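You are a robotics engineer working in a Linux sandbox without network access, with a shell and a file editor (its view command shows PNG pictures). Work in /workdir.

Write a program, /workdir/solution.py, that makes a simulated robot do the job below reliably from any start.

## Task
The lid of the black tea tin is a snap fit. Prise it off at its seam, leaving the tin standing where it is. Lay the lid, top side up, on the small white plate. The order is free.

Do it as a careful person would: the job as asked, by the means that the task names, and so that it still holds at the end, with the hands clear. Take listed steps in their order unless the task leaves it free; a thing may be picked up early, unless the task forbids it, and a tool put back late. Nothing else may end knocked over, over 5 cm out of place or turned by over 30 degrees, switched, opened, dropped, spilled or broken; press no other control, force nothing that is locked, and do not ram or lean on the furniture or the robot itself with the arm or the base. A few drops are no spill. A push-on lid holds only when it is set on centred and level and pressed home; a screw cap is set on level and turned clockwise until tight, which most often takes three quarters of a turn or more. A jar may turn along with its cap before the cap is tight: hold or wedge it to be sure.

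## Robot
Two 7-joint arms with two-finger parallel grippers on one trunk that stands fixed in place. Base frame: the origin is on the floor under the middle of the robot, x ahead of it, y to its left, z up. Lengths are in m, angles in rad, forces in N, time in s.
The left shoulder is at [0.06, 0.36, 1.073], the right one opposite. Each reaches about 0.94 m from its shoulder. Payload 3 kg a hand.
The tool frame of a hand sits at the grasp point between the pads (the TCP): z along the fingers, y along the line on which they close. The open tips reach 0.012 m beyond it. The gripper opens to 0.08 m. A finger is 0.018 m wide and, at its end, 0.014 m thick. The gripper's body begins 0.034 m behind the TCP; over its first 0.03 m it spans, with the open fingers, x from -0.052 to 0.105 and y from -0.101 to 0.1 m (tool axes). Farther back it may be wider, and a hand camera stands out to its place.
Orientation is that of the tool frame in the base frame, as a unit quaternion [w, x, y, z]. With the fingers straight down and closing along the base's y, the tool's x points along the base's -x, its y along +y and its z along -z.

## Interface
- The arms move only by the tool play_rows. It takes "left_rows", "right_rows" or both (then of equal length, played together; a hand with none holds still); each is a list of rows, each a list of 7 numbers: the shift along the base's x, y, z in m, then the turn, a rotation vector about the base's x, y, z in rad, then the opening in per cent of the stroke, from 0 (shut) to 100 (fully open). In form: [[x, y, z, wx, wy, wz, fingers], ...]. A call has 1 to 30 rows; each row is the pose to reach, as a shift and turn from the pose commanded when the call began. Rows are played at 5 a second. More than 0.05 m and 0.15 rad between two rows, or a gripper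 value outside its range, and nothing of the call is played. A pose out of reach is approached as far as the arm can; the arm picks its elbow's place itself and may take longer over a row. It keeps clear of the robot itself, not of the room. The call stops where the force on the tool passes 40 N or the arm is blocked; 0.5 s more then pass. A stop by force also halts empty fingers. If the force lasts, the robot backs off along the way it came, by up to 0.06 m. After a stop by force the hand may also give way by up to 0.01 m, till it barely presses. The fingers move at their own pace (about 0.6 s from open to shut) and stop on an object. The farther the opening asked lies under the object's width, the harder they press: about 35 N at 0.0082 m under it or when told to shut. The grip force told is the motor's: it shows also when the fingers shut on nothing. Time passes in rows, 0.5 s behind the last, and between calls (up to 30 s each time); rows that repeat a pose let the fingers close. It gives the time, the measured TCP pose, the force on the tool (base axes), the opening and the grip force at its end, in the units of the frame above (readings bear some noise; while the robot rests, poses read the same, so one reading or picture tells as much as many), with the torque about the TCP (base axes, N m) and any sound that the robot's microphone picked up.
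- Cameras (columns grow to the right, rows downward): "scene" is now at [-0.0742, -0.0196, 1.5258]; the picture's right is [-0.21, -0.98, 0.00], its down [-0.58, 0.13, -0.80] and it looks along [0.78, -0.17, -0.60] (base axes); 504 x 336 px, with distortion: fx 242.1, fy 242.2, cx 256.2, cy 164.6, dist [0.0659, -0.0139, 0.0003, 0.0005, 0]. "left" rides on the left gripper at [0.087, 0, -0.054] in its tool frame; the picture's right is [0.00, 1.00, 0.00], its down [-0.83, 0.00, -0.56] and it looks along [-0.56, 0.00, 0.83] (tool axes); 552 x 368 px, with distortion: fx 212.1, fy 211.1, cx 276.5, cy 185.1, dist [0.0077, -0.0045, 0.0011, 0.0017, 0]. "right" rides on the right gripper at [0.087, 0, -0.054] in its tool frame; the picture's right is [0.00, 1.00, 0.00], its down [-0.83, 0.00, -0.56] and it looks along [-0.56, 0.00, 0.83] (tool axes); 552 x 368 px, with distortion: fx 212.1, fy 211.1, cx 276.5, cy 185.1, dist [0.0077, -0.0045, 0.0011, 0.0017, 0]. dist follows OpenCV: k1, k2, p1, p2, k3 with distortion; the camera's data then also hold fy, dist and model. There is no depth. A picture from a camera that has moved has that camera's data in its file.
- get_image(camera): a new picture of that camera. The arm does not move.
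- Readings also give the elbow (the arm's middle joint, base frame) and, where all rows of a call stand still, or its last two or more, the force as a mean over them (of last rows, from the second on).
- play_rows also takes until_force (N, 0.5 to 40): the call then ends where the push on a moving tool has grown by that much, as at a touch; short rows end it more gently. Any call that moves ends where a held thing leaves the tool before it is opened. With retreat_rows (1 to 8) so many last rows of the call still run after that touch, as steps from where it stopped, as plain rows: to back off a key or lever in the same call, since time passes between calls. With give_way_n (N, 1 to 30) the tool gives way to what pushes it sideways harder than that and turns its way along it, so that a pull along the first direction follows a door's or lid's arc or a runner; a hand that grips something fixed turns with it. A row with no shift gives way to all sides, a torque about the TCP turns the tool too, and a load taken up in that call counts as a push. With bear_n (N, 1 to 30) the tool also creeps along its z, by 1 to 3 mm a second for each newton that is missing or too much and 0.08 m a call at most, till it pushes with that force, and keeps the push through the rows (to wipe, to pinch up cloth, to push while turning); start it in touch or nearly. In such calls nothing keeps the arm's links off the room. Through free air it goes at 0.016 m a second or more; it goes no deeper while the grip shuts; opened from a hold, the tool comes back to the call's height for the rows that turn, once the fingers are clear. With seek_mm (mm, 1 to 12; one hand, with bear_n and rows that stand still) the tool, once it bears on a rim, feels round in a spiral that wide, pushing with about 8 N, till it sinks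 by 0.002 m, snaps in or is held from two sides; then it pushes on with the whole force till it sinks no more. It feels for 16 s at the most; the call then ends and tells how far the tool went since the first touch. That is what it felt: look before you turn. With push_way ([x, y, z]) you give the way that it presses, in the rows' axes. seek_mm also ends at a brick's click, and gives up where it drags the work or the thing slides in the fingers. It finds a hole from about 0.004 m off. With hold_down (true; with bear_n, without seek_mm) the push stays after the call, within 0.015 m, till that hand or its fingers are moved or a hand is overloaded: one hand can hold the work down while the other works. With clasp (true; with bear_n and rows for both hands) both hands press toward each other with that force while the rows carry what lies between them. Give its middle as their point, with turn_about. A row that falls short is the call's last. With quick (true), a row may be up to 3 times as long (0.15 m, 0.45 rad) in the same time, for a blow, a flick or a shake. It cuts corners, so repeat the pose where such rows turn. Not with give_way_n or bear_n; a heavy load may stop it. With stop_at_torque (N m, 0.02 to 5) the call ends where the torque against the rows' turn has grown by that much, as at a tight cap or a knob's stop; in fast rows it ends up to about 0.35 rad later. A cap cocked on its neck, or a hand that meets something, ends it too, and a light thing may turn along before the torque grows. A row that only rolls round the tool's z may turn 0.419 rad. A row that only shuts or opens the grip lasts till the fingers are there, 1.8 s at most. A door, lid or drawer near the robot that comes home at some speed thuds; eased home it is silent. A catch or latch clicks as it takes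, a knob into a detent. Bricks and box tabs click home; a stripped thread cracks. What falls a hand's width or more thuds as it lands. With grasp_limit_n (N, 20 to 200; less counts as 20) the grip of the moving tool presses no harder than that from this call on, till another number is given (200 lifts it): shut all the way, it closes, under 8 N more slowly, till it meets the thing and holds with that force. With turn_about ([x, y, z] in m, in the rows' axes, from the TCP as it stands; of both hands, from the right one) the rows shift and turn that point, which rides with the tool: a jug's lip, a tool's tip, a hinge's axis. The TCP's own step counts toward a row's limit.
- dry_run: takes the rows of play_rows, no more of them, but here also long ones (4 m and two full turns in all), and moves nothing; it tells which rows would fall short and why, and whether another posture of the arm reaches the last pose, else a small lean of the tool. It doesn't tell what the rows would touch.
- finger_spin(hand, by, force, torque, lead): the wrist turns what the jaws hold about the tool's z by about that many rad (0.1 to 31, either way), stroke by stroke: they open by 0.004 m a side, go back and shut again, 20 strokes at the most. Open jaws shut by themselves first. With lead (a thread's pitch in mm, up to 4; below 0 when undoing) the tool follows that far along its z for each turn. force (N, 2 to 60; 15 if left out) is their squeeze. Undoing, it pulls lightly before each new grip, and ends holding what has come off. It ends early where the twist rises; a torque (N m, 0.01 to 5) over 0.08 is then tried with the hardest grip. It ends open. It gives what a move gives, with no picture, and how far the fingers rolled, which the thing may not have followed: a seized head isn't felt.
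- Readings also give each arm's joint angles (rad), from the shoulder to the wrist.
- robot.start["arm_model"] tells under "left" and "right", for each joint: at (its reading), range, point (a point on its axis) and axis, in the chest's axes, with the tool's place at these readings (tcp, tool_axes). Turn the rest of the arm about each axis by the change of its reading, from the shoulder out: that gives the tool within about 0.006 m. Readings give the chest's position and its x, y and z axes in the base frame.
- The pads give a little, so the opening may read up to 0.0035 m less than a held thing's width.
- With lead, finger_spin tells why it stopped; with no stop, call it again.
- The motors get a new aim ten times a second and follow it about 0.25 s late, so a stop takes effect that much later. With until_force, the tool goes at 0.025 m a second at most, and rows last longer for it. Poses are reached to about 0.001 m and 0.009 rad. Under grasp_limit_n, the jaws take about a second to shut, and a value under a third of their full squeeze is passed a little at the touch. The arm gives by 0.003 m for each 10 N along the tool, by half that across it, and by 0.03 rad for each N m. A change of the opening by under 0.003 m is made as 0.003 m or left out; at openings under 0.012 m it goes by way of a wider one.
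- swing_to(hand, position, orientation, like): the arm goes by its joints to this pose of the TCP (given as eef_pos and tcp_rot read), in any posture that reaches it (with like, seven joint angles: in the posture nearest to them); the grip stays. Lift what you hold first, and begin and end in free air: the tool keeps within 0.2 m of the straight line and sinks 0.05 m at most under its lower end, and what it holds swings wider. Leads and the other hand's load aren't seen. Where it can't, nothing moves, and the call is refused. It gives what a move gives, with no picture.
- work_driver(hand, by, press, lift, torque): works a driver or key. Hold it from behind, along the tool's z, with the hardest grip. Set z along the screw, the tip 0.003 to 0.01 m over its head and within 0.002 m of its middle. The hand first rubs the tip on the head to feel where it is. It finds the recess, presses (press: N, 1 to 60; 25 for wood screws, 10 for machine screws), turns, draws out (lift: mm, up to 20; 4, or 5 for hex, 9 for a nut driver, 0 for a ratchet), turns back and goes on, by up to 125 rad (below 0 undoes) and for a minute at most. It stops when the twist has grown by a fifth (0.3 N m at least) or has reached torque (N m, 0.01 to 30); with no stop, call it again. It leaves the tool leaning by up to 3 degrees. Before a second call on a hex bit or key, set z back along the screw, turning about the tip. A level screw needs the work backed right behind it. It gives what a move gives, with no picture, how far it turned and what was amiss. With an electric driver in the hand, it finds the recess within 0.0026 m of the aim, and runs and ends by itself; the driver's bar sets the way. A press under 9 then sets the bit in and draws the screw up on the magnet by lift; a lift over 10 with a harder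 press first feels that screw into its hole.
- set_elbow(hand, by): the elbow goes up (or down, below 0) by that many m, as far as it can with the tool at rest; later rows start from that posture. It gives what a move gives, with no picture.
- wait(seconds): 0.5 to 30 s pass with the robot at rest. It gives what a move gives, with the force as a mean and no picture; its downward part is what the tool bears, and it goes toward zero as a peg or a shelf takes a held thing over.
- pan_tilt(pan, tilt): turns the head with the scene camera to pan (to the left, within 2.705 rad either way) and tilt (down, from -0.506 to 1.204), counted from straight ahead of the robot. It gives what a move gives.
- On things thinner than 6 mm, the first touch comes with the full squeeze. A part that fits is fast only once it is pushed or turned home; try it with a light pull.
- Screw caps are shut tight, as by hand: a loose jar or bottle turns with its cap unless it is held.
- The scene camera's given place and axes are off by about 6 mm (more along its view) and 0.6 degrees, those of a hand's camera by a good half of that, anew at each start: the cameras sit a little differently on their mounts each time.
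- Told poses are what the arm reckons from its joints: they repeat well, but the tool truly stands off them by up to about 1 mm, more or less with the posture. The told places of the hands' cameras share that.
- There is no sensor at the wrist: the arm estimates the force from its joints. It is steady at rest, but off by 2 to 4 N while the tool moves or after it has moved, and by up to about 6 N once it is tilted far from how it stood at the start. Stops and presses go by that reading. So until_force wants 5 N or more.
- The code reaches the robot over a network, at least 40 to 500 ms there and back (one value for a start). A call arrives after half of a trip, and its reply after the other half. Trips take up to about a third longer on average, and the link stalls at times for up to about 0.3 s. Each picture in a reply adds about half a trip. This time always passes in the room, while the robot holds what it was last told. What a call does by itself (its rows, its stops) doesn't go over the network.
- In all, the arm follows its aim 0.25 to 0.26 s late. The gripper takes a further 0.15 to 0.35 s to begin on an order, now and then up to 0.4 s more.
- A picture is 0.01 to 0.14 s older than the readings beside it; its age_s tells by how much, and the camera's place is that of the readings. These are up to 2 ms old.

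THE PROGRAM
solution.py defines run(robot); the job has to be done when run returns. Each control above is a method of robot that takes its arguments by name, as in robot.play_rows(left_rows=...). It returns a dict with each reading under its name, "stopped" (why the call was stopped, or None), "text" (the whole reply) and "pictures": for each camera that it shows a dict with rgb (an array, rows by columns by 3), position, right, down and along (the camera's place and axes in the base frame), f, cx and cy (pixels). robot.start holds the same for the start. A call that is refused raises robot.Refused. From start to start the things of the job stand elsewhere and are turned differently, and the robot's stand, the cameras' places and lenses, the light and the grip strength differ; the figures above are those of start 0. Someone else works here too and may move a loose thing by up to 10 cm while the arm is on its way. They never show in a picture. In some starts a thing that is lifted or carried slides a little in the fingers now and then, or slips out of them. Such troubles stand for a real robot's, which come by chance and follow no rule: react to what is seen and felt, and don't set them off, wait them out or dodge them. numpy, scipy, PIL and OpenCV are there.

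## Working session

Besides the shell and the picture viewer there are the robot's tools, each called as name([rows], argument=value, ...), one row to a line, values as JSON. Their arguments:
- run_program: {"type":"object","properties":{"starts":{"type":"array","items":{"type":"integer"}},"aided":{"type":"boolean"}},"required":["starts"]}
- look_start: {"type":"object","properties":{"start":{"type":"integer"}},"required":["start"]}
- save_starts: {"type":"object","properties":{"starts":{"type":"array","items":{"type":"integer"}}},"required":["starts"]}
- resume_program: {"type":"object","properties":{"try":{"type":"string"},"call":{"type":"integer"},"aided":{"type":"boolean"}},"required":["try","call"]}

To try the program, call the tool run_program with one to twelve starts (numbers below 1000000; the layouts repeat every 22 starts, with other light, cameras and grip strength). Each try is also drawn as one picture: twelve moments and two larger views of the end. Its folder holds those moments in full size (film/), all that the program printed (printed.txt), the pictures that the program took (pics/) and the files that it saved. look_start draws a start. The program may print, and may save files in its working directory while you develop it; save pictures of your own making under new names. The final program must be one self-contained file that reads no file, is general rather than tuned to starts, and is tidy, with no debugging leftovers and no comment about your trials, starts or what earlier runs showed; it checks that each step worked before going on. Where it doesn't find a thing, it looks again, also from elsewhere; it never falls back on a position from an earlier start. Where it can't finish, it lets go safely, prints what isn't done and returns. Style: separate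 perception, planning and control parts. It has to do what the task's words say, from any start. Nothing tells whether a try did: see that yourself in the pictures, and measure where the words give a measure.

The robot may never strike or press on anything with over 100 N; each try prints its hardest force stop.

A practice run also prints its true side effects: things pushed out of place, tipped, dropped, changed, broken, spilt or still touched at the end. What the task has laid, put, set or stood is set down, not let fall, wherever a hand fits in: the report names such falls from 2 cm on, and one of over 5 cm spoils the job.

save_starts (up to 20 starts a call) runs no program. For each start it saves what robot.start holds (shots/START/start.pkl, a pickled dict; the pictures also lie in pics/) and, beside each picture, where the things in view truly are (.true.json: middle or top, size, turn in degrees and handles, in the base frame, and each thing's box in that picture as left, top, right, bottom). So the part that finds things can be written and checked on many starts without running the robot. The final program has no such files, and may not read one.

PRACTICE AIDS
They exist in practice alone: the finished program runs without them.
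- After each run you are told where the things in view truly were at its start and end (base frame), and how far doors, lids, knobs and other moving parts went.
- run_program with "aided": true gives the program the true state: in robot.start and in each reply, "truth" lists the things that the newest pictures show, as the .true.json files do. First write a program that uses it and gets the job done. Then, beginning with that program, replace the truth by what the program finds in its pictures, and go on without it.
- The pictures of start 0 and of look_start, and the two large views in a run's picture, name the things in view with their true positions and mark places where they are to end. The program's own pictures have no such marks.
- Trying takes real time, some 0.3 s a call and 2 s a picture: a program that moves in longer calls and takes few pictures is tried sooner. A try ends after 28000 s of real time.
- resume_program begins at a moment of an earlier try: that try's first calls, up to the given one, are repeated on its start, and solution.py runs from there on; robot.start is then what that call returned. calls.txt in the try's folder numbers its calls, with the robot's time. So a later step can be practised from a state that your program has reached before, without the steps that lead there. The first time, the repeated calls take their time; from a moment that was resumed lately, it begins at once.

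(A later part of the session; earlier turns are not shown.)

```bash
cd /workdir && cat dev/parts/a_head.py dev/parts/c_planning.py
```

```text
"""Prise the snap lid off the tea tin and lay it, top side up, on the plate.

One hand grips the tin just under the lid's rim and pitches: its pads hold the
tin down while the fingers' edges lever the rim up. The loose lid is wider than
the jaws open, so it is taken by its slightly narrower top and set down by
touch. Where no one hand reaches both tin and plate, the lid changes hands on
the counter. A lid that slips out of the fingers, or that they fail to get, is
sought again, felt to tell how it lies, turned over if need be, and taken anew.

Lengths are in m, angles in rad, all in the base frame.
"""
import re
from collections import namedtuple
from contextlib import contextmanager
from functools import partial
from itertools import chain, islice, product

import cv2
import numpy as np
from scipy.ndimage import gaussian_filter, map_coordinates, maximum_filter1d
from scipy.optimize import least_squares
from scipy.spatial.transform import Rotation

# The workplace and the things.
COUNTER, COUNTER_FRONT = 0.89, 0.58
WORK_MIDDLE, WORK_HALF = np.array([0.84, -0.09, 0.0]), (0.28, 0.5)
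NEAR = (0.07, 0.07)             # how far round a rough place a thing is sought
SEAM = COUNTER + 0.098          # underside of the rim of the shut lid
LID_HEIGHT = 0.0184
LID_STEP = 0.003                # height of the lid's narrower top
LID_GRIP = 0.0768               # opening of the jaws on that top
WALL_GRIP = 0.003               # and on one of the lid's walls
LID_HALF, LID_CORNER = 0.0378, 0.014
LID_WALL = 0.0393               # from its middle to the middle of a wall
BEAD = 0.001                    # a loose lid rests this much higher on the tin
COCKED_RISE, COCKED_SLOPE = 0.0057, 0.23    # with one wall caught on the tin's brim
TIN_TOP, TIN_GRIP = SEAM + LID_HEIGHT + BEAD, 0.0733
PLATE_RADIUS, PLATE_RIM = 0.099, COUNTER + 0.019
PLATE_FLAT, PLATE_WELL = 0.064, COUNTER + 0.006     # radius and height of its flat middle
LEANS_IN = 0.085                # a lid seen within this radius on the plate leans inward

# The gripper, in its tool frame.
TIP, FINGER_HALF = 0.0122, 0.00875
PAD_CORNER = np.array([FINGER_HALF, 0.0094, -0.004])    # y from the pad's face
PALM_EDGE = np.array([(-0.045, y, -0.034) for y in (-0.08, -0.04, 0, 0.04, 0.08)])

UP = np.array([0.0, 0.0, 1.0])
SIDES = {"left": 1, "right": -1}

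Pose = namedtuple("Pose", "position rotation")
# A thing as found. slope: the horizontal vector along which its top rises, per length.
Found = namedtuple("Found", "centre yaw slope", defaults=(np.zeros(3),))


class Trouble(Exception):
    """A step cannot be finished."""


def unit(vector):
    return np.asarray(vector, float) / np.linalg.norm(vector)


def flat(point):
    return np.array([point[0], point[1], 0.0])


def bearing(vector):
    return np.arctan2(vector[1], vector[0])


def direction(heading):
    return np.array([np.cos(heading), np.sin(heading), 0.0])


def wrap(angle, period=2 * np.pi):
    return (angle + period / 2) % period - period / 2


def turn(vector):
    return Rotation.from_rotvec(vector).as_matrix()


def tool_pose(reply, side):
    w, x, y, z = reply[side + "_tcp_rot"]
    return Pose(np.array(reply[side + "_eef_pos"], float),
                Rotation.from_quat([x, y, z, w]).as_matrix())


# ------------------------------------------------------------------ planning

STAGE_HEIGHT = COUNTER + 0.31   # the arms swing at this height only
CARRY_TOPS = np.linspace(PLATE_RIM + 0.015, TIN_TOP + 0.008, 7) + LID_HEIGHT
FLIP_HEIGHT = COUNTER + 0.09    # low, so that a lid that slips meanwhile does not roll far
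FLIP_OFFS = (0.6, -0.6, 1.1, -1.1)  # headings off the arm's line, in which the wrist stays bent
FLIP_BEND = 0.45                # least bend of the wrist while it turns the lid over
PITCHES = np.radians([80, 70, 63, 55, 46, 38])

# How a hand holds the lid. inset: how far short of its middle. wall: 0 for the hold
# across its top, 1 or -1 for a pinch of the left or right wall of an upturned lid.
Hold = namedtuple("Hold", "pitch inset wall roll", defaults=(0, 0.0))
Approach = namedtuple("Approach", "side heading posture")
Flip = namedtuple("Flip", "hold sense spot heading")
FlipPath = namedtuple("FlipPath", "swerve stand lean clear")

# What a plan must offer, from the best down to the least: the arm's ease, the
# hold's inset, and how far short of the plate's middle the lid may lie.
Demand = namedtuple("Demand", "ease inset shortfall")
DEMANDS = [Demand(0.6, 0.006, 0), Demand(0.4, 0.010, 0.005), Demand(0.3, 0.014, 0.012),
           Demand(0.2, 0.016, 0.02), Demand(0.1, 0.016, 0.028), Demand(0.05, 0.016, 0.036)]

# The hand as balls: middle in the tool frame and radius. Wrist, palm, camera.
HAND_BALLS = np.array([(0, 0, -z, 0.046) for z in (0.12, 0.16, 0.2, 0.25)]
                      + [(0, y, -0.065, 0.034) for y in (-0.07, -0.035, 0, 0.035, 0.07)]
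                      + [(0.087, 0, -0.06, 0.03)])


def hand_balls(tool):
    return tool.position[..., None, :] + HAND_BALLS[:, :3] @ tool.rotation.swapaxes(-1, -2)


def distance_to_tin(points, tin):
    beside = np.linalg.norm((points - tin)[..., :2], axis=-1) - 0.053
    return np.hypot(beside.clip(0), (points[..., 2] - TIN_TOP).clip(0))


class ArmModel:
    """Kinematics of one arm, for many postures at once."""

    def __init__(self, start, side):
        model = start["arm_model"][side]
        axes, chest = np.array(start["chest axes"]).T, np.array(start["chest position"])
        self.side = side
        self.zero = np.array(model["at"])
        self.low, self.high = np.array(model["range"]).T
        self.points = np.array(model["point"]) @ axes.T + chest
        self.axes = np.array([unit(a) for a in model["axis"]]) @ axes.T
        self.tool = Pose(axes @ model["tcp"] + chest, axes @ np.array(model["tool_axes"]).T)
        self.shoulder = self.points[0]
        self.seeds = np.random.default_rng(0).uniform(
            [-1.2, -0.3, -1.0, 1.0, -2.6, 0.0, -3.3], [1.2, 1.0, 1.0, 2.6, 2.6, 1.6, 1.7], (40, 7))

    def forward(self, postures):
        """Tool poses, and a point on and the direction of each joint's axis."""
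        rotation, shift = np.tile(np.eye(3), (len(postures), 1, 1)), np.zeros((len(postures), 3))
        points, axes = [], []
        for point, axis, angles in zip(self.points, self.axes, (postures - self.zero).T):
            points.append(rotation @ point + shift)
            axes.append(rotation @ axis)
            rotation = rotation @ turn(np.outer(angles, axis))
            shift = points[-1] - rotation @ point
        tool = Pose(rotation @ self.tool.position + shift, rotation @ self.tool.rotation)
        return tool, np.stack(points, 1), np.stack(axes, 1)

    def linearise(self, postures, pose):
        tool, points, axes = self.forward(postures)
        twist = Rotation.from_matrix(pose.rotation @ tool.rotation.transpose(0, 2, 1)).as_rotvec()
        jacobian = np.concatenate([np.cross(axes, tool.position[:, None] - points), 0.2 * axes], 2)
        return np.c_[pose.position - tool.position, 0.2 * twist], jacobian.transpose(0, 2, 1)

    def solve(self, pose, postures, rounds):
        """Postures for a pose, found near the given ones and kept off the joint limits."""
        for left in range(rounds, 0, -1):
            error, jacobian = self.linearise(postures, pose)
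            push = 0.3 * (postures.clip(self.low + 0.5, self.high - 0.5) - postures) * (left > 4)
            damping = (1e-4 + 0.05 * (error ** 2).sum(1))[:, None, None] * np.eye(6)
            transposed = jacobian.transpose(0, 2, 1)
            rest = error[..., None] - jacobian @ push[..., None]
            step = push + (transposed @ np.linalg.solve(jacobian @ transposed + damping, rest))[..., 0]
            step /= np.maximum(1, np.abs(step).max(1, keepdims=True) / 0.5)
            postures = (postures + step).clip(self.low, self.high)
        return postures

    def clearance(self, postures, gaps):
        """Least gap between forearm, wrist or palm and the room, given the gaps of points."""
        tool, points, axes = self.forward(postures)
        wrist = points[:, 4]
        forearm = axes[:, 4] * np.sign(((points[:, 3] - wrist) * axes[:, 4]).sum(1, keepdims=True))
        arm = [wrist + t * forearm for t in (0.08, 0.16, 0.24, 0.32)]
        arm += [wrist + t * axes[:, 5] for t in (-0.07, -0.035, 0, 0.035, 0.07)]
        centres = np.concatenate([np.stack(arm, 1), hand_balls(tool)], 1)
        return (gaps(centres) - np.r_[[0.055] * 4, [0.05] * 5, HAND_BALLS[:, 3]]).min(1)

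    def stretch_left(self, pose):
        """How much farther the arm could stretch at a pose, at best."""
        to_shoulder = self.shoulder - (pose.position - 0.207 * pose.rotation[:, 2])
        along = to_shoulder @ pose.rotation[:, 2]
        return 0.7195 - np.hypot(along, np.sqrt(to_shoulder @ to_shoulder - along ** 2) - 0.088)

    def swivel(self, postures):
        """How far the elbow is swung aside from straight up."""
        _, points, _ = self.forward(postures)
        normal = np.cross(points[:, 3] - self.shoulder, points[:, 4] - self.shoulder)
        upright = np.cross(UP, points[:, 4] - self.shoulder)
        cosine = (normal * upright).sum(1) / np.linalg.norm(normal, axis=1) / np.linalg.norm(upright, axis=1)
        return np.arccos(cosine.clip(-1, 1))

    def follow(self, path, gaps, posture=None, least_bend=-np.inf):
        """The ease with which the arm follows a path (1: at ease, under 0: not at all) and the
        posture to begin it in. Wide turns want a bent wrist, or else the elbow swings out."""
        stretch = min(self.stretch_left(pose) for pose in path) / 0.025
        if stretch < 0:
            return -1.0, None
        postures = self.seeds if posture is None else np.array([posture])
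        first = postures = self.solve(path[0], postures, 40 if posture is None else 4)
        ease = np.full(len(postures), min(stretch, 1.0))
        for pose in path:
            postures = self.solve(pose, postures, 14)
            error, _ = self.linearise(postures, pose)
            limits = np.minimum(postures - self.low, self.high - postures).min(1)
            ease = np.minimum.reduce([ease, limits / 0.4, self.clearance(postures, gaps) / 0.02,
                                      (0.9 - self.swivel(postures)) / 0.5, (postures[:, 5] - least_bend) / 0.3])
            ease[np.linalg.norm(error, axis=1) > 0.001] = -1
            if ease.max() < 0:
                return -1.0, None
        best = np.argmax(ease - 0.4 * self.swivel(first) * (ease > 0) + (ease > 0))
        return ease[best], first[best]


def tool_rotation(heading, pitch):
    """Fingers along the heading and pitched down, jaws level, camera on top."""
    ahead = direction(heading)
    z = ahead * np.cos(pitch) - UP * np.sin(pitch)
    x = ahead * np.sin(pitch) + UP * np.cos(pitch)
    return np.column_stack([x, np.cross(z, x), z])


def shifted(pose, shift):
    return Pose(pose.position + shift, pose.rotation)


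def rolled(pose, angle):
    return Pose(pose.position, pose.rotation @ turn(angle * UP))


def at_height(pose, height):
    return Pose(flat(pose.position) + height * UP, pose.rotation)


def between(start, end, share):
    twist = Rotation.from_matrix(end.rotation @ start.rotation.T).as_rotvec()
    return Pose(start.position + share * (end.position - start.position), turn(share * twist) @ start.rotation)


def separation(start, end):
    """How far apart two poses are, a turn of 3 rad counting as 1 m."""
    twist = Rotation.from_matrix(end.rotation @ start.rotation.T).magnitude()
    return max(np.linalg.norm(end.position - start.position), twist / 3)


def drawn_back(pose, distance):
    return shifted(pose, -distance * unit(flat(pose.rotation[:, 2])))


def staged(pose):
    """The pose drawn back and up to where the arm may swing."""
    return at_height(drawn_back(pose, 0.09), STAGE_HEIGHT)


def park_pose(side):
    return Pose(np.array([0.36, 0.52 * SIDES[side], STAGE_HEIGHT + 0.02]), np.diag([-1.0, 1.0, -1.0]))


def viewing_pose(arm, point):
    """The parked hand brought to where its camera sees a point ahead of the fingers."""
    way = flat(point - arm.shoulder) - [0.17, 0, 0]
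    way *= min(1, 0.66 / np.linalg.norm(way))
    parked = park_pose(arm.side)
    return Pose(flat(arm.shoulder) + way + parked.position[2] * UP, parked.rotation)


def face_headings(arm, lid):
    """Headings square to a thing's faces, the one most in line with the arm first."""
    radial = bearing(lid.centre - arm.shoulder)
    off = wrap(lid.yaw - radial, np.pi / 2)
    return radial + off, radial + off - np.copysign(np.pi / 2, off)


def prise_path(lid):
    """Stage, look-out, in front of the tin, round the tin, and just under the rim,
    for a lid that is turned to the hand's heading."""
    ahead = direction(lid.yaw)
    grip = Pose(flat(lid.centre) - 0.024 * ahead + (SEAM - FINGER_HALF - 0.001) * UP, tool_rotation(lid.yaw, 0))
    return [staged(grip), shifted(grip, 0.07 * UP - 0.06 * ahead),
            shifted(grip, -0.004 * UP - 0.05 * ahead), shifted(grip, -0.004 * UP), grip]


def levered(grip, angle):
    """The gripping pose pitched about the middle of the pads."""
    pads = grip.rotation @ [0, 0, 0.004]
    pitch = turn(-angle * grip.rotation[:, 1])
    return Pose(grip.position + pads - pitch @ pads, pitch @ grip.rotation)


def tips_pose(point, heading, pitch):
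    """The pose with the fingertips' lowest edge at a point."""
    rotation = tool_rotation(heading, pitch)
    return Pose(point - rotation @ [-FINGER_HALF, 0, TIP], rotation)


def hold_pose(lid, hold):
    """The fingertips on the shoulders, or astride a wall, of a lid that is turned to their heading."""
    offset = hold.wall * LID_WALL * direction(lid.yaw + np.pi / 2) - hold.inset * direction(lid.yaw)
    depth = (LID_HEIGHT - LID_STEP - 0.002 if hold.wall else LID_STEP) - offset @ lid.slope
    return rolled(tips_pose(lid.centre + offset - depth * UP, lid.yaw, hold.pitch), hold.roll)


def pick_path(lid, hold):
    """Stage, look-out, just over the lid, and on it."""
    on = hold_pose(lid, hold)
    return [staged(on), shifted(on, 0.05 * UP), shifted(on, 0.010 * UP), on]


def carry_path(start, end, hold, tin):
    """The hand's way with the lid between two of its places, ending low over the
    second. It keeps as low as the plate's rim and the tin allow."""
    count = int(np.linalg.norm(flat(end.centre - start.centre)) / 0.03) + 2
    lids = [Found(flat(start.centre + share * (end.centre - start.centre)),
                  start.yaw + share * wrap(end.yaw - start.yaw)) for share in np.linspace(0, 1, count)]
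    tops = [next((top for top in CARRY_TOPS if passes_tin(lid._replace(centre=lid.centre + top * UP), hold, tin)),
                 CARRY_TOPS[-1]) for lid in lids]
    droop = 0.05 * np.linalg.norm(start.slope)
    path = [hold_pose(lid._replace(centre=lid.centre + (top + droop) * UP), hold)
            for lid, top in zip(lids, maximum_filter1d(tops, 3))]
    return path + [at_height(path[-1], hold_pose(Found(CARRY_TOPS[0] * UP, 0), hold).position[2])]
< truncated lines 325-342 >
...Pose(foot + turn(angle * axis) @ (stand.position - foot) - 0.001 * UP, turn(-0.3 * angle * axis) @ level)
            for angle in (0.2, 0.4, 0.65)]
    clear = Pose(drawn_back(lean[-1], 0.1).position - 0.012 * UP, turn(-0.7 * axis) @ level)
    lifted, over = at_height(pinch, FLIP_HEIGHT), at_height(stand, FLIP_HEIGHT)
    swerve = [rolled(lifted, flip.sense * angle) for angle in np.linspace(0, np.pi, 6)]
    swerve += [between(swerve[-1], over, share) for share in np.linspace(0, 1, 7)[1:]]
    return FlipPath(swerve, stand, lean, clear)


def on_plate_slope(lid, plate, slack):
    """Whether a lid may rest on the plate's slope or rim, and not flat in its well or on the counter."""
    radii = np.linalg.norm((lid_outline(lid)[0] - plate)[:, :2], axis=1)
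    return lid.centre[2] < SEAM and radii.max() > PLATE_FLAT + slack and radii.min() < PLATE_RADIUS + 0.008 - slack


def stays_off(start, end, thing, gap):
    """Whether the straight way between two places keeps a gap to a thing, or at least gets no nearer to it."""
    ranges = np.linalg.norm((np.linspace(flat(start), flat(end), 20) - flat(thing)), axis=1)
    return ranges.min() > min(gap, ranges[0] - 0.002)


def nudge_points(start, end, plate):
    """The way of shut fingertips that push a lid from one place to another. Inward
    they keep just clear of the plate; outward they meet the lid's raised edge."""
    way = unit(flat(end - start))
    if np.linalg.norm(flat(end - plate)) > PLATE_RADIUS:
        return np.linspace(flat(start) - 0.068 * way, flat(end) - 0.05 * way, 10) + (PLATE_RIM + 0.01) * UP
    points = np.linspace(flat(start) - 0.08 * way, flat(end) - 0.057 * way, 10)
    radii = np.linalg.norm(points - flat(plate), axis=1)
    return points + np.outer(np.interp(radii, (0.057, 0.078), (PLATE_WELL + 0.008, PLATE_RIM + 0.004)), UP)


class Planner:
    """Chooses the hand and its way for each step, from where tin and plate stand."""

    def __init__(self, arms):
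        self.arms, self.tin, self.plate = arms, None, None
        self.bad_spots, self.cutlery = [], []

    def prise(self, lid):
        options = []
        for arm in self.arms:
            for heading in face_headings(arm, lid):
                path = prise_path(Found(lid.centre, heading))
                ease, posture = arm.follow(path + [levered(path[-1], a) for a in (0.25, 0.5)], self.gaps_at_tin)
                aside = abs(heading - bearing(lid.centre - arm.shoulder))
                options.append((min(ease, 0.8) - 0.02 * aside, Approach(arm.side, heading, posture)))
        ease, approach = max(options, key=lambda option: option[0])
        if ease < 0.05:
            raise Trouble("no hand reaches the tin's seam")
        return approach

    def gaps_at_tin(self, points):
        """How far points are from the counter and the flat things on it."""
        beside = np.linalg.norm((points - self.plate)[..., :2], axis=-1) - PLATE_RADIUS
        over = points[..., 2] - (PLATE_RIM + 0.002)
        return np.minimum(points[..., 2] - (COUNTER + 0.008), np.maximum(beside, over))

    def gaps(self, points):
        return np.minimum(self.gaps_at_tin(points), distance_to_tin(points, self.tin))

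    def reach(self, spot):
        return min(np.linalg.norm(flat(spot - arm.shoulder)) for arm in self.arms)

    def in_bounds(self, spot):
        """Whether a lid there is in reach, and off the tin and the counter's edges.
        To the left, only as far as tin and plate stand is there surely counter."""
        return (self.reach(spot) < 0.88 and np.linalg.norm(flat(spot - self.tin)) > 0.11
                and spot[0] > COUNTER_FRONT + 0.055
                and WORK_MIDDLE[1] - WORK_HALF[1] + 0.05 < spot[1] < max(self.tin[1], self.plate[1]) + 0.05)

    def cluttered(self, spot):
        return any(np.linalg.norm(flat(spot - point)) < 0.07 for point in self.cutlery)

    def free_spots(self, places, from_tin):
        """Those places on the counter that leave the lid room."""
        keep_off = [(self.tin, from_tin), (self.plate, PLATE_RADIUS + 0.065)] + [(bad, 0.05) for bad in self.bad_spots]
        return [spot for spot in (flat(place) + COUNTER * UP for place in places)
                if self.in_bounds(spot) and all(np.linalg.norm(flat(spot - thing)) > gap for thing, gap in keep_off)]

    def relay_spots(self):
        """Free places between the arms, the handiest first."""
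        spots = self.free_spots(product((0.72, 0.76, 0.80), np.arange(-0.15, 0.16, 0.03)), 0.15)
        return sorted(spots, key=lambda spot: np.hypot(spot[0], abs(spot[1]) + 0.3) + self.cluttered(spot))[:4]

    def awkwardness(self, spot, near):
        """Low for a bare place well off the tin and the counter's edge, in easy reach and near another."""
        return (max(0, 0.2 - np.linalg.norm(flat(spot - self.tin))) + 2 * max(0, self.reach(spot) - 0.79)
                + 0.5 * max(0, 0.76 - spot[0]) + 0.25 * np.linalg.norm(flat(spot - near)) + self.cluttered(spot))

    def open_spots(self, near):
        """Free places for a fallen lid, the best first."""
        spots = self.free_spots(product((0.70, 0.74, 0.78, 0.82), np.arange(-0.46, 0.2, 0.04)), 0.12)
        return sorted(spots, key=lambda spot: self.awkwardness(spot, near))

    def spots_around(self, near):
        """Free places a short way from a lid that is hemmed in, the best first."""
        places = [near + distance * direction(angle)
                  for distance in (0.06, 0.11, 0.17) for angle in np.arange(0, 2 * np.pi, np.pi / 12)]
        return sorted(self.free_spots(places, 0.11), key=lambda spot: self.awkwardness(spot, near))

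    def drop(self, arm, lid, route, posture, hold, spot, demand):
        """How the lid will lie on a spot when the arm, at the end of a route, takes it there. Or None."""
        radial = bearing(spot - arm.shoulder)
        if spot[2] > COUNTER:
            spot = spot - demand.shortfall * direction(radial)
        for off in (0, 0.3, -0.3, 0.6, -0.6, 0.9, -0.9):
            drop = Found(spot + LID_HEIGHT * UP, radial + off)
            down = hold_pose(drop, hold)
            way = carry_path(lid or drop, drop, hold, self.tin)
            if arm.follow(route + way[:-1:2] + [way[-1], down, staged(down)], self.gaps, posture)[0] >= demand.ease:
                return drop
        return None

    def new_drop(self, arm, lid, posture, hold):
        """Where the lid goes from where it is held: on the plate or else on the counter."""
        for spot in [flat(self.plate) + PLATE_WELL * UP] + self.relay_spots():
            for demand in DEMANDS[1:]:
                drop = self.drop(arm, lid, [], posture, hold, spot, demand)
                if drop:
                    return drop
        raise Trouble("there is no place in reach to lay the lid")

    def hand_fits(self, lid, hold):
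        """Whether the hand can take a hold. On a cocked lid, both fingertips must stand
        equally high. On the counter, they and the palm must stay off the plate's rim."""
        tool, across = hold_pose(lid, hold), direction(lid.yaw + np.pi / 2)
        if lid.centre[2] > PLATE_RIM + LID_STEP:
            return abs(lid.slope @ across) < COCKED_SLOPE / 2
        tips = [lid.centre + side * 0.047 * across for side in (-1, 1)]
        return (all(np.linalg.norm(flat(tip - self.plate)) > PLATE_RADIUS + 0.018 for tip in tips)
                and self.gaps_at_tin(tool.position + PALM_EDGE @ tool.rotation.T).min() > 0.001)

    def leg(self, arm, lid, spot, demand, holds):
        """One hand's way with the lid to a spot: approach, hold and drop, or None."""
        faces = [lid._replace(yaw=heading) for heading in face_headings(arm, lid)]
        for hold, face in product(holds, faces):
            if self.hand_fits(face, hold):
                route = pick_path(face, hold)
                ease, posture = arm.follow(route, self.gaps)
                drop = ease >= demand.ease and self.drop(arm, face, route, posture, hold, spot, demand)
                if drop:
                    return Approach(arm.side, face.yaw, posture), hold, drop
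        return None

    def carry(self, lid):
        """The next leg of the lid's way: straight to the plate or, where that is too
        far, to a place from which the rest can be done. Or None."""
        well = flat(self.plate) + PLATE_WELL * UP
        for demand in DEMANDS:
            holds = [Hold(pitch, demand.inset) for pitch in PITCHES]
            finishers = []
            for arm in sorted(self.arms, key=lambda arm: np.linalg.norm(well - arm.shoulder)):
                fit = [hold for hold in holds if self.drop(arm, None, [], None, hold, well, demand)]
                leg = self.leg(arm, lid, well, demand, fit)
                if leg:
                    return leg
                finishers.append((arm, fit))
            if not any(fit for _, fit in finishers):
                continue
            for spot in self.relay_spots():
                for first in self.arms:
                    leg = self.leg(first, lid, spot, demand, holds)
                    if leg and any(self.leg(arm, leg[2], well, demand, fit) for arm, fit in finishers):
                        return leg
        return None

    def stroke(self, points, pitches=PITCHES):
        """Approach and path that take the shut fingertips through points: stage,
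        over the first of them, and along. Or None."""
        options = []
        for pitch in pitches:
            for arm in self.arms:
                for heading in bearing(points[0] - arm.shoulder) + np.array([0, 0.5, -0.5, 1.0, -1.0, 1.4, -1.4]):
                    poses = [tips_pose(point, heading, pitch) for point in points]
                    path = [staged(poses[0]), shifted(poses[0], 0.05 * UP), *poses]
                    ease, posture = arm.follow(path + [staged(poses[-1])], self.gaps)
                    options.append((ease, Approach(arm.side, heading, posture), path))
            ease, approach, path = max(options, key=lambda option: option[0])
            if ease > 0.5:
                break
        return (approach, path) if ease > 0.05 else None

    def nudge(self, lid, dragged):
        """Approach and path for pushing a lid off the plate's slope. Or None. A lid that
        leans inward is pushed inward, at first a short way, and any other outward. Pushed
        the wrong way it takes the plate along, so no push goes the way the plate was dragged."""
        outward = flat(lid.centre - self.plate)
        radius = np.linalg.norm(outward)
        inward = [(self.plate if radius < PLATE_FLAT else lid.centre - 0.04 * unit(outward), PITCHES)]
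        beside = (self.plate + 0.16 * direction(bearing(outward) + off)
                  for off in sorted(np.linspace(-1, 1, 9), key=abs))
        off_plate = [(end, PITCHES[:-1]) for end in beside
                     if self.in_bounds(end) and stays_off(lid.centre, end, self.tin, 0.1)]
        pushes = inward + off_plate if radius < LEANS_IN else off_plate + inward * int(radius < PLATE_RADIUS)
        strokes = (self.stroke(nudge_points(lid.centre, end, self.plate), pitches)
                   for end, pitches in pushes if unit(flat(end - lid.centre)) @ dragged < 0.01)
        return next(filter(None, strokes), None)

    def can_slide(self, start, end):
        """Whether a lid on the straight way between two places runs into neither tin nor plate."""
        return (np.linalg.norm(flat(start - self.plate)) > PLATE_RADIUS and stays_off(start, end, self.tin, 0.105)
                and stays_off(start, end, self.plate, PLATE_RADIUS + 0.055))

    def slide(self, lid, side_up, choosy):
        """Approach and path for drawing a fallen lid out into the open, with the fingertips on it a
        little ahead of its middle. Or None. If choosy, only over bare counter to where it can be taken."""
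        clear = partial(self.can_slide, lid.centre)
        spots = chain(islice(filter(clear, self.open_spots(lid.centre)), 8),
                      islice(filter(clear, self.spots_around(lid.centre)), 8))
        take, height = (self.flip, LID_STEP) if side_up == "inside" else (self.carry, LID_HEIGHT)
        if choosy:
            spots = (spot for spot in spots if all(stays_off(lid.centre, spot, point, 0.055) for point in self.cutlery)
                     and take(Found(spot + LID_HEIGHT * UP, lid.yaw)))
        ways = (np.linspace(flat(lid.centre) + COUNTER * UP, spot, 6) + 0.012 * unit(flat(spot - lid.centre))
                + height * UP for spot in spots)
        return next(filter(None, map(self.stroke, ways)), None)

    def fetch(self, lid):
        """The leg that takes an upturned lid, by a wall, to an open spot where it can be turned over. Or None."""
        holds = [Hold(pitch, 0.006, wall) for pitch, wall in product(PITCHES, (1, -1))]
        legs = (self.leg(arm, lid, spot, DEMANDS[3], holds)
                for spot, arm in product(self.open_spots(lid.centre)[:12], self.arms))
        return next((leg for leg in legs if leg and self.flip(leg[2])), None)

    def flip(self, lid):
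        """Approach and plan for turning an upturned lid over onto an open spot. Or None.
        The pinch is made with the camera underneath, so that it is on top after the roll."""
        grips = [(arm, Found(lid.centre, heading), Hold(np.radians(70), 0.011, wall, np.pi))
                 for arm in self.arms for heading in face_headings(arm, lid) for wall in (1, -1)]
        grips = [(arm, face, hold) for arm, face, hold in grips
                 if self.hand_fits(face, hold) and arm.follow([hold_pose(face, hold)], self.gaps)[0] > 0.2]
        for spot, (arm, face, hold) in product(self.open_spots(lid.centre)[:10], grips):
            for off, sense in product(FLIP_OFFS, (1, -1)):
                flip = Flip(hold, sense, spot, bearing(spot - arm.shoulder) + off)
                pinch, path = hold_pose(face, hold), flip_path(face, flip)
                poses = [staged(pinch), pinch, *path.swerve, path.stand, path.lean[-1], path.clear, staged(path.clear)]
                if self.lid_passes(lid, pinch, path) and all(self.hand_gap(pose) > 0.004 for pose in poses):
                    ease, posture = arm.follow(poses, self.gaps, least_bend=FLIP_BEND)
                    if ease > 0.2:
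                        return Approach(arm.side, face.yaw, posture), flip
        return None

    def hand_gap(self, pose):
        return (self.gaps(hand_balls(pose)) - HAND_BALLS[:, 3]).min()

    def lid_passes(self, lid, pinch, path):
        """Whether the pinched lid stays off the tin as it is turned, and off the plate as it is stood up."""
        middle = pinch.rotation.T @ (lid.centre - pinch.position)
        middles = np.array([pose.position + pose.rotation @ middle for pose in [*path.swerve[1:], path.stand]])
        return (distance_to_tin(middles, self.tin).min() > 0.055
                and np.linalg.norm(flat(middles[-1] - self.plate)) > PLATE_RADIUS + 0.05)
```

```bash
cd /workdir && cat dev/sub.py dev/build.sh dev/rand.sh dev/ls.sh; cat dev/parts/z_debug.py; ls runs 2>/dev/null | tail -3; ls | head -30
```

```text
def sub(p,pairs):
    s=open(p).read()
    for a,b in pairs:
        assert s.count(a)==1,(p,a,s.count(a))
        s=s.replace(a,b)
    open(p,'w').write(s)
#!/bin/bash
# build.sh [verbosity]  (no argument: the clean program)
cd /workdir/dev/parts
cat a_head.py b_perception.py c_planning.py d_control.py > /workdir/dev/percep.py
cp /workdir/dev/percep.py /workdir/solution.py
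if [ -n "$1" ]; then sed "s/^VERB=1/VERB=$1/; s/^RESUME=None/RESUME=${2:-None}/; s/^UPSET=0/UPSET=${3:-0}/" z_debug.py >> /workdir/solution.py; fi
python3 -m py_compile /workdir/solution.py
#!/bin/bash
/workdir/dev/build.sh 2; cat /workdir/dev/parts/z_rand.py >> /workdir/solution.py; python3 -m py_compile /workdir/solution.py
#!/bin/bash
# one line per start: stages and troubles
cd /workdir; for d in runs/$1_*; do python3 - $d <<'P'
import sys,re
o=[]
for l in open(sys.argv[1]+'/log.txt'):
    if m:=re.search(r'stage (\w+) (\w)\w* heading \S+ pitch (\S+)',l): o.append(m[1]+':'+m[2])
    elif 'left the tool' in l:
        if '!!' not in l: o.append('SLIP')
    elif '!!' in l: o.append('!'+re.sub(r".*Trouble \(.",'',l).strip()[:48]+'!')
    elif 'leant' in l: o.append('LEANT')
    elif 'CASE' in l: o.append('['+re.search(r'dtin.*?\)',l)[0]+']' if 'dtin' in l else 'CASE')
    elif l.startswith('end'): o.append(l.strip())
print(sys.argv[1][5:],' '.join(o)[:int(900)])
P
done


# ---- development logging
import pickle as _pk, sys as _sys
np.set_printoptions(precision=4, suppress=True, linewidth=200)
_T={}; _P=[]; _N=[0]; _V=[]
VERB=1
_LOG=[]
def _log(*a): _LOG.append(' '.join(str(x) for x in a))
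def _tr(name):
    t=_T.get(name)
    return '' if not t else '%s(%d %d %d-%d y%d t%d)'%(name[:3],round(t['centre'][0]*1000),round(t['centre'][1]*1000),round(t['foot_top_z'][0]*1000),round(t['foot_top_z'][1]*1000),t['yaw'],t['tilt'])
_call=Link.call
def _lcall(self,name,**a):
    r=_call(self,name,**a); _N[0]+=1
    for t in r.get('truth',[]) or []: _T[t['name']]=t
    ex=[x[:110] for x in r['text'].split('\n') if not x.startswith(('left','right','chest','head p','clock'))]
    if ex and name!='get_image': _log('  #%d t%.0f'%(_N[0],self.state['clock']),name,ex,_tr('lid'))
    p=_T.get('side plate')
    if p and (not _P or np.abs(np.array(p['centre'])-_P[-1]).max()>.002): _P.append(np.array(p['centre'])); _log('  #%d PLATE'%_N[0],name,_tr('side plate'),_tr('lid'))
    return r
Link.call=_lcall
def _wrap_find(fn,name):
    def w(view,*a,**k):
        r=fn(view,*a,**k); t=_T.get(name); c=None if r is None else getattr(r,'centre',r)
        _V.append((name,{**view.picture,'rgb':np.asarray(view.picture['rgb'])},view.position,view.axes,view.free>0,a,t,None if r is None else tuple(r)))
        if c is None: s='none'
        elif t: s='err %.1f %.1f'%tuple((c-t['centre'])[:2]*1000)+(' yaw %.1f'%np.degrees(wrap(r.yaw-np.radians(t['yaw']),np.pi/2)) if name=='lid' else '')
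        else: s='%.1f %.1f'%tuple(c[:2]*1000)+(' yaw %.1f'%np.degrees(r.yaw) if name=='lid' else '')
        if VERB>1 or c is None: _log('  #%d v%d find %s camz %.2f:'%(_N[0],len(_V)-1,name,view.position[2]),s)
        return r
    return w
_tl=track_lid; _tw=_wrap_find(lambda v,l:_tl(v,Found(*l)),'lid'); track_lid=lambda v,l:_tw(v,tuple(l))
find_lid=_wrap_find(find_lid,'lid'); find_plate=_wrap_find(find_plate,'side plate')
_fc=find_cutlery
def find_cutlery(*a):
    r=_fc(*a)
    if r: _log('  cutlery',np.round(r[4][:2],2),'%.0f'%np.degrees(bearing(r[8]-r[0])),_tr('table spoon'))
    return r
_sc=sits_cocked
def sits_cocked(view,lid):
    r=_sc(view,lid)
    _V.append(('lid',{**view.picture,'rgb':np.asarray(view.picture['rgb'])},view.position,view.axes,view.free>0,('cock',tuple(lid)),_T.get('lid'),tuple(lid)))
    _log('  #%d v%d SITS'%(_N[0],len(_V)-1),r,_tr('lid')); return r
_sj=Hand.set_jaws
def _set(self,o):
    e0=self.aim.rotation[:,1]@(self.pose.position-self.aim.position); _sj(self,o); s=self.link.state; e=self.aim.rotation[:,1]@(self.pose.position-self.aim.position)
    if VERB>1 or o in (0,92): _log('  #%d jaws %d %s o%.1f g%.0f z%.4f ez%.1f ey%.1f>%.1f Fz%.1f'%(_N[0],o,self.side,self.opening*1000,s[self.side+'_grasp_force'],self.pose.position[2],(self.pose.position-self.aim.position)[2]*1000,e0*1000,e*1000,s[self.side+'_wrist_force'][2]),_tr('lid'))
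Hand.set_jaws=_set
_se=Hand.settle; _mv=Hand.move; _E=[None]
def _mv2(self,pose,*a,**k):
    _mv(self,pose,*a,**k)
    if _E[0] is not None: _E[0].append((self.pose.position-pose.position)[2]*1000)
def _se2(self,*a,**k):
    _E[0]=[]
    try: _se(self,*a,**k)
    finally:
        _log('  #%d settle ez'%_N[0],' '.join('%.1f'%e for e in _E[0]),'Fz %.0f'%self.link.state[self.side+'_wrist_force'][2]); _E[0]=None
Hand.settle=_se2; Hand.move=_mv2
_stage=Job.stage
def _st(self,ap,pose):
    f=_sys._getframe(1); nm=f.f_code.co_name
    if nm in('fingertips','handling'): nm=f.f_back.f_back.f_code.co_name
    _log('#%d stage %s %s heading %.0f pitch %.0f'%(_N[0],nm,ap.side,np.degrees(ap.heading),np.degrees(np.arcsin(-pose.rotation[2,2]))), 'side_up',self.side_up,'t%.0f'%self.link.state['clock'],_tr('lid'))
    return _stage(self,ap,pose)
Job.stage=_st
_ltt=Hand.lower_to_touch
def _lt(self,*a):
    r=_ltt(self,*a); P=self.pose; _log('  #%d touch %s tipz %.4f F'%(_N[0],r,(P.position+P.rotation@[-FINGER_HALF,0,TIP])[2]),np.round(self.link.state[self.side+'_wrist_force'],1),_tr('lid')); return r
Hand.lower_to_touch=_lt
_fol=Hand.follow
def _fo(self,poses,*a,**k):
    try: _fol(self,poses,*a,**k)
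    finally:
        if _sys._getframe(1).f_code.co_name in('flip','slide','nudge'): _log('  #%d followed z%.4f o%.1f F'%(_N[0],self.pose.position[2],self.opening*1000),np.round(self.link.state[self.side+'_wrist_force'],1),_tr('lid'),_tr('side plate'),'sw%.2f q6 %.2f'%(self.arm.swivel(self.posture[None])[0],self.posture[5]))
Hand.follow=_fo
RESUME=None
UPSET=0
if UPSET:
    _ns=Job.next_step; _U=[0]
    def _uns(self):
        if _U[0] or self.side_up!='inside': return _ns(self)
        pl=self.plan; holds=[Hold(p,.006,w) for p,w in product(PITCHES,(1,-1))]
        leg=next(filter(None,(pl.leg(a,self.lid,flat(pl.plate)+PLATE_WELL*UP,DEMANDS[3]._replace(shortfall=UPSET/1000),holds) for a in pl.arms)))
        self.carry(*leg); _U[0]=1; self.side_up=None
    Job.next_step=_uns
if RESUME:
    _ji=Job.__init__
    def _jinit(self,robot):
        class R:
            def __getattr__(s,k): return getattr(robot,k)
        r=R(); st=dict(robot.start); pics={}
        for c in SIDES:
            rep=robot.get_image(camera=c); pics[c]=rep['pictures'][c]; st.update(rep)
        st['pictures']=pics; r.start=st
        _ji(self,r); self.link.lid_loose=self.lid_handled=True; self.side_up=None; self.plan.tin=np.array([*RESUME[:2],0.])
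        if len(RESUME)>3: self.tip_heading=np.radians(RESUME[2]); return
        if len(RESUME)>2: self.tip_heading=np.radians(RESUME[2]); self.lid_handled=False; self.side_up='top'
    Job.__init__=_jinit
_tinit=Trouble.__init__
def _ti(self,*a):
    _tinit(self,*a); _log('  #%d !! %s'%(_N[0],type(self).__name__),str(a)[:150])
Trouble.__init__=_ti
_run=run
def run(robot):
    for t in robot.start.get('truth',[]) or []: _T[t['name']]=t
    try: _run(robot)
    finally:
        _log('end',_tr('lid'),_tr('tea tin'))
        _pk.dump(_V,open('views.pkl','wb')); open('log.txt','w').write('\n'.join(_LOG)+'\n')
        print('troubles',sum('!!' in l for l in _LOG))
097_start281
097_start283
097_start285
__pycache__
dev
pics
runs
shots
solution.py
start0
```

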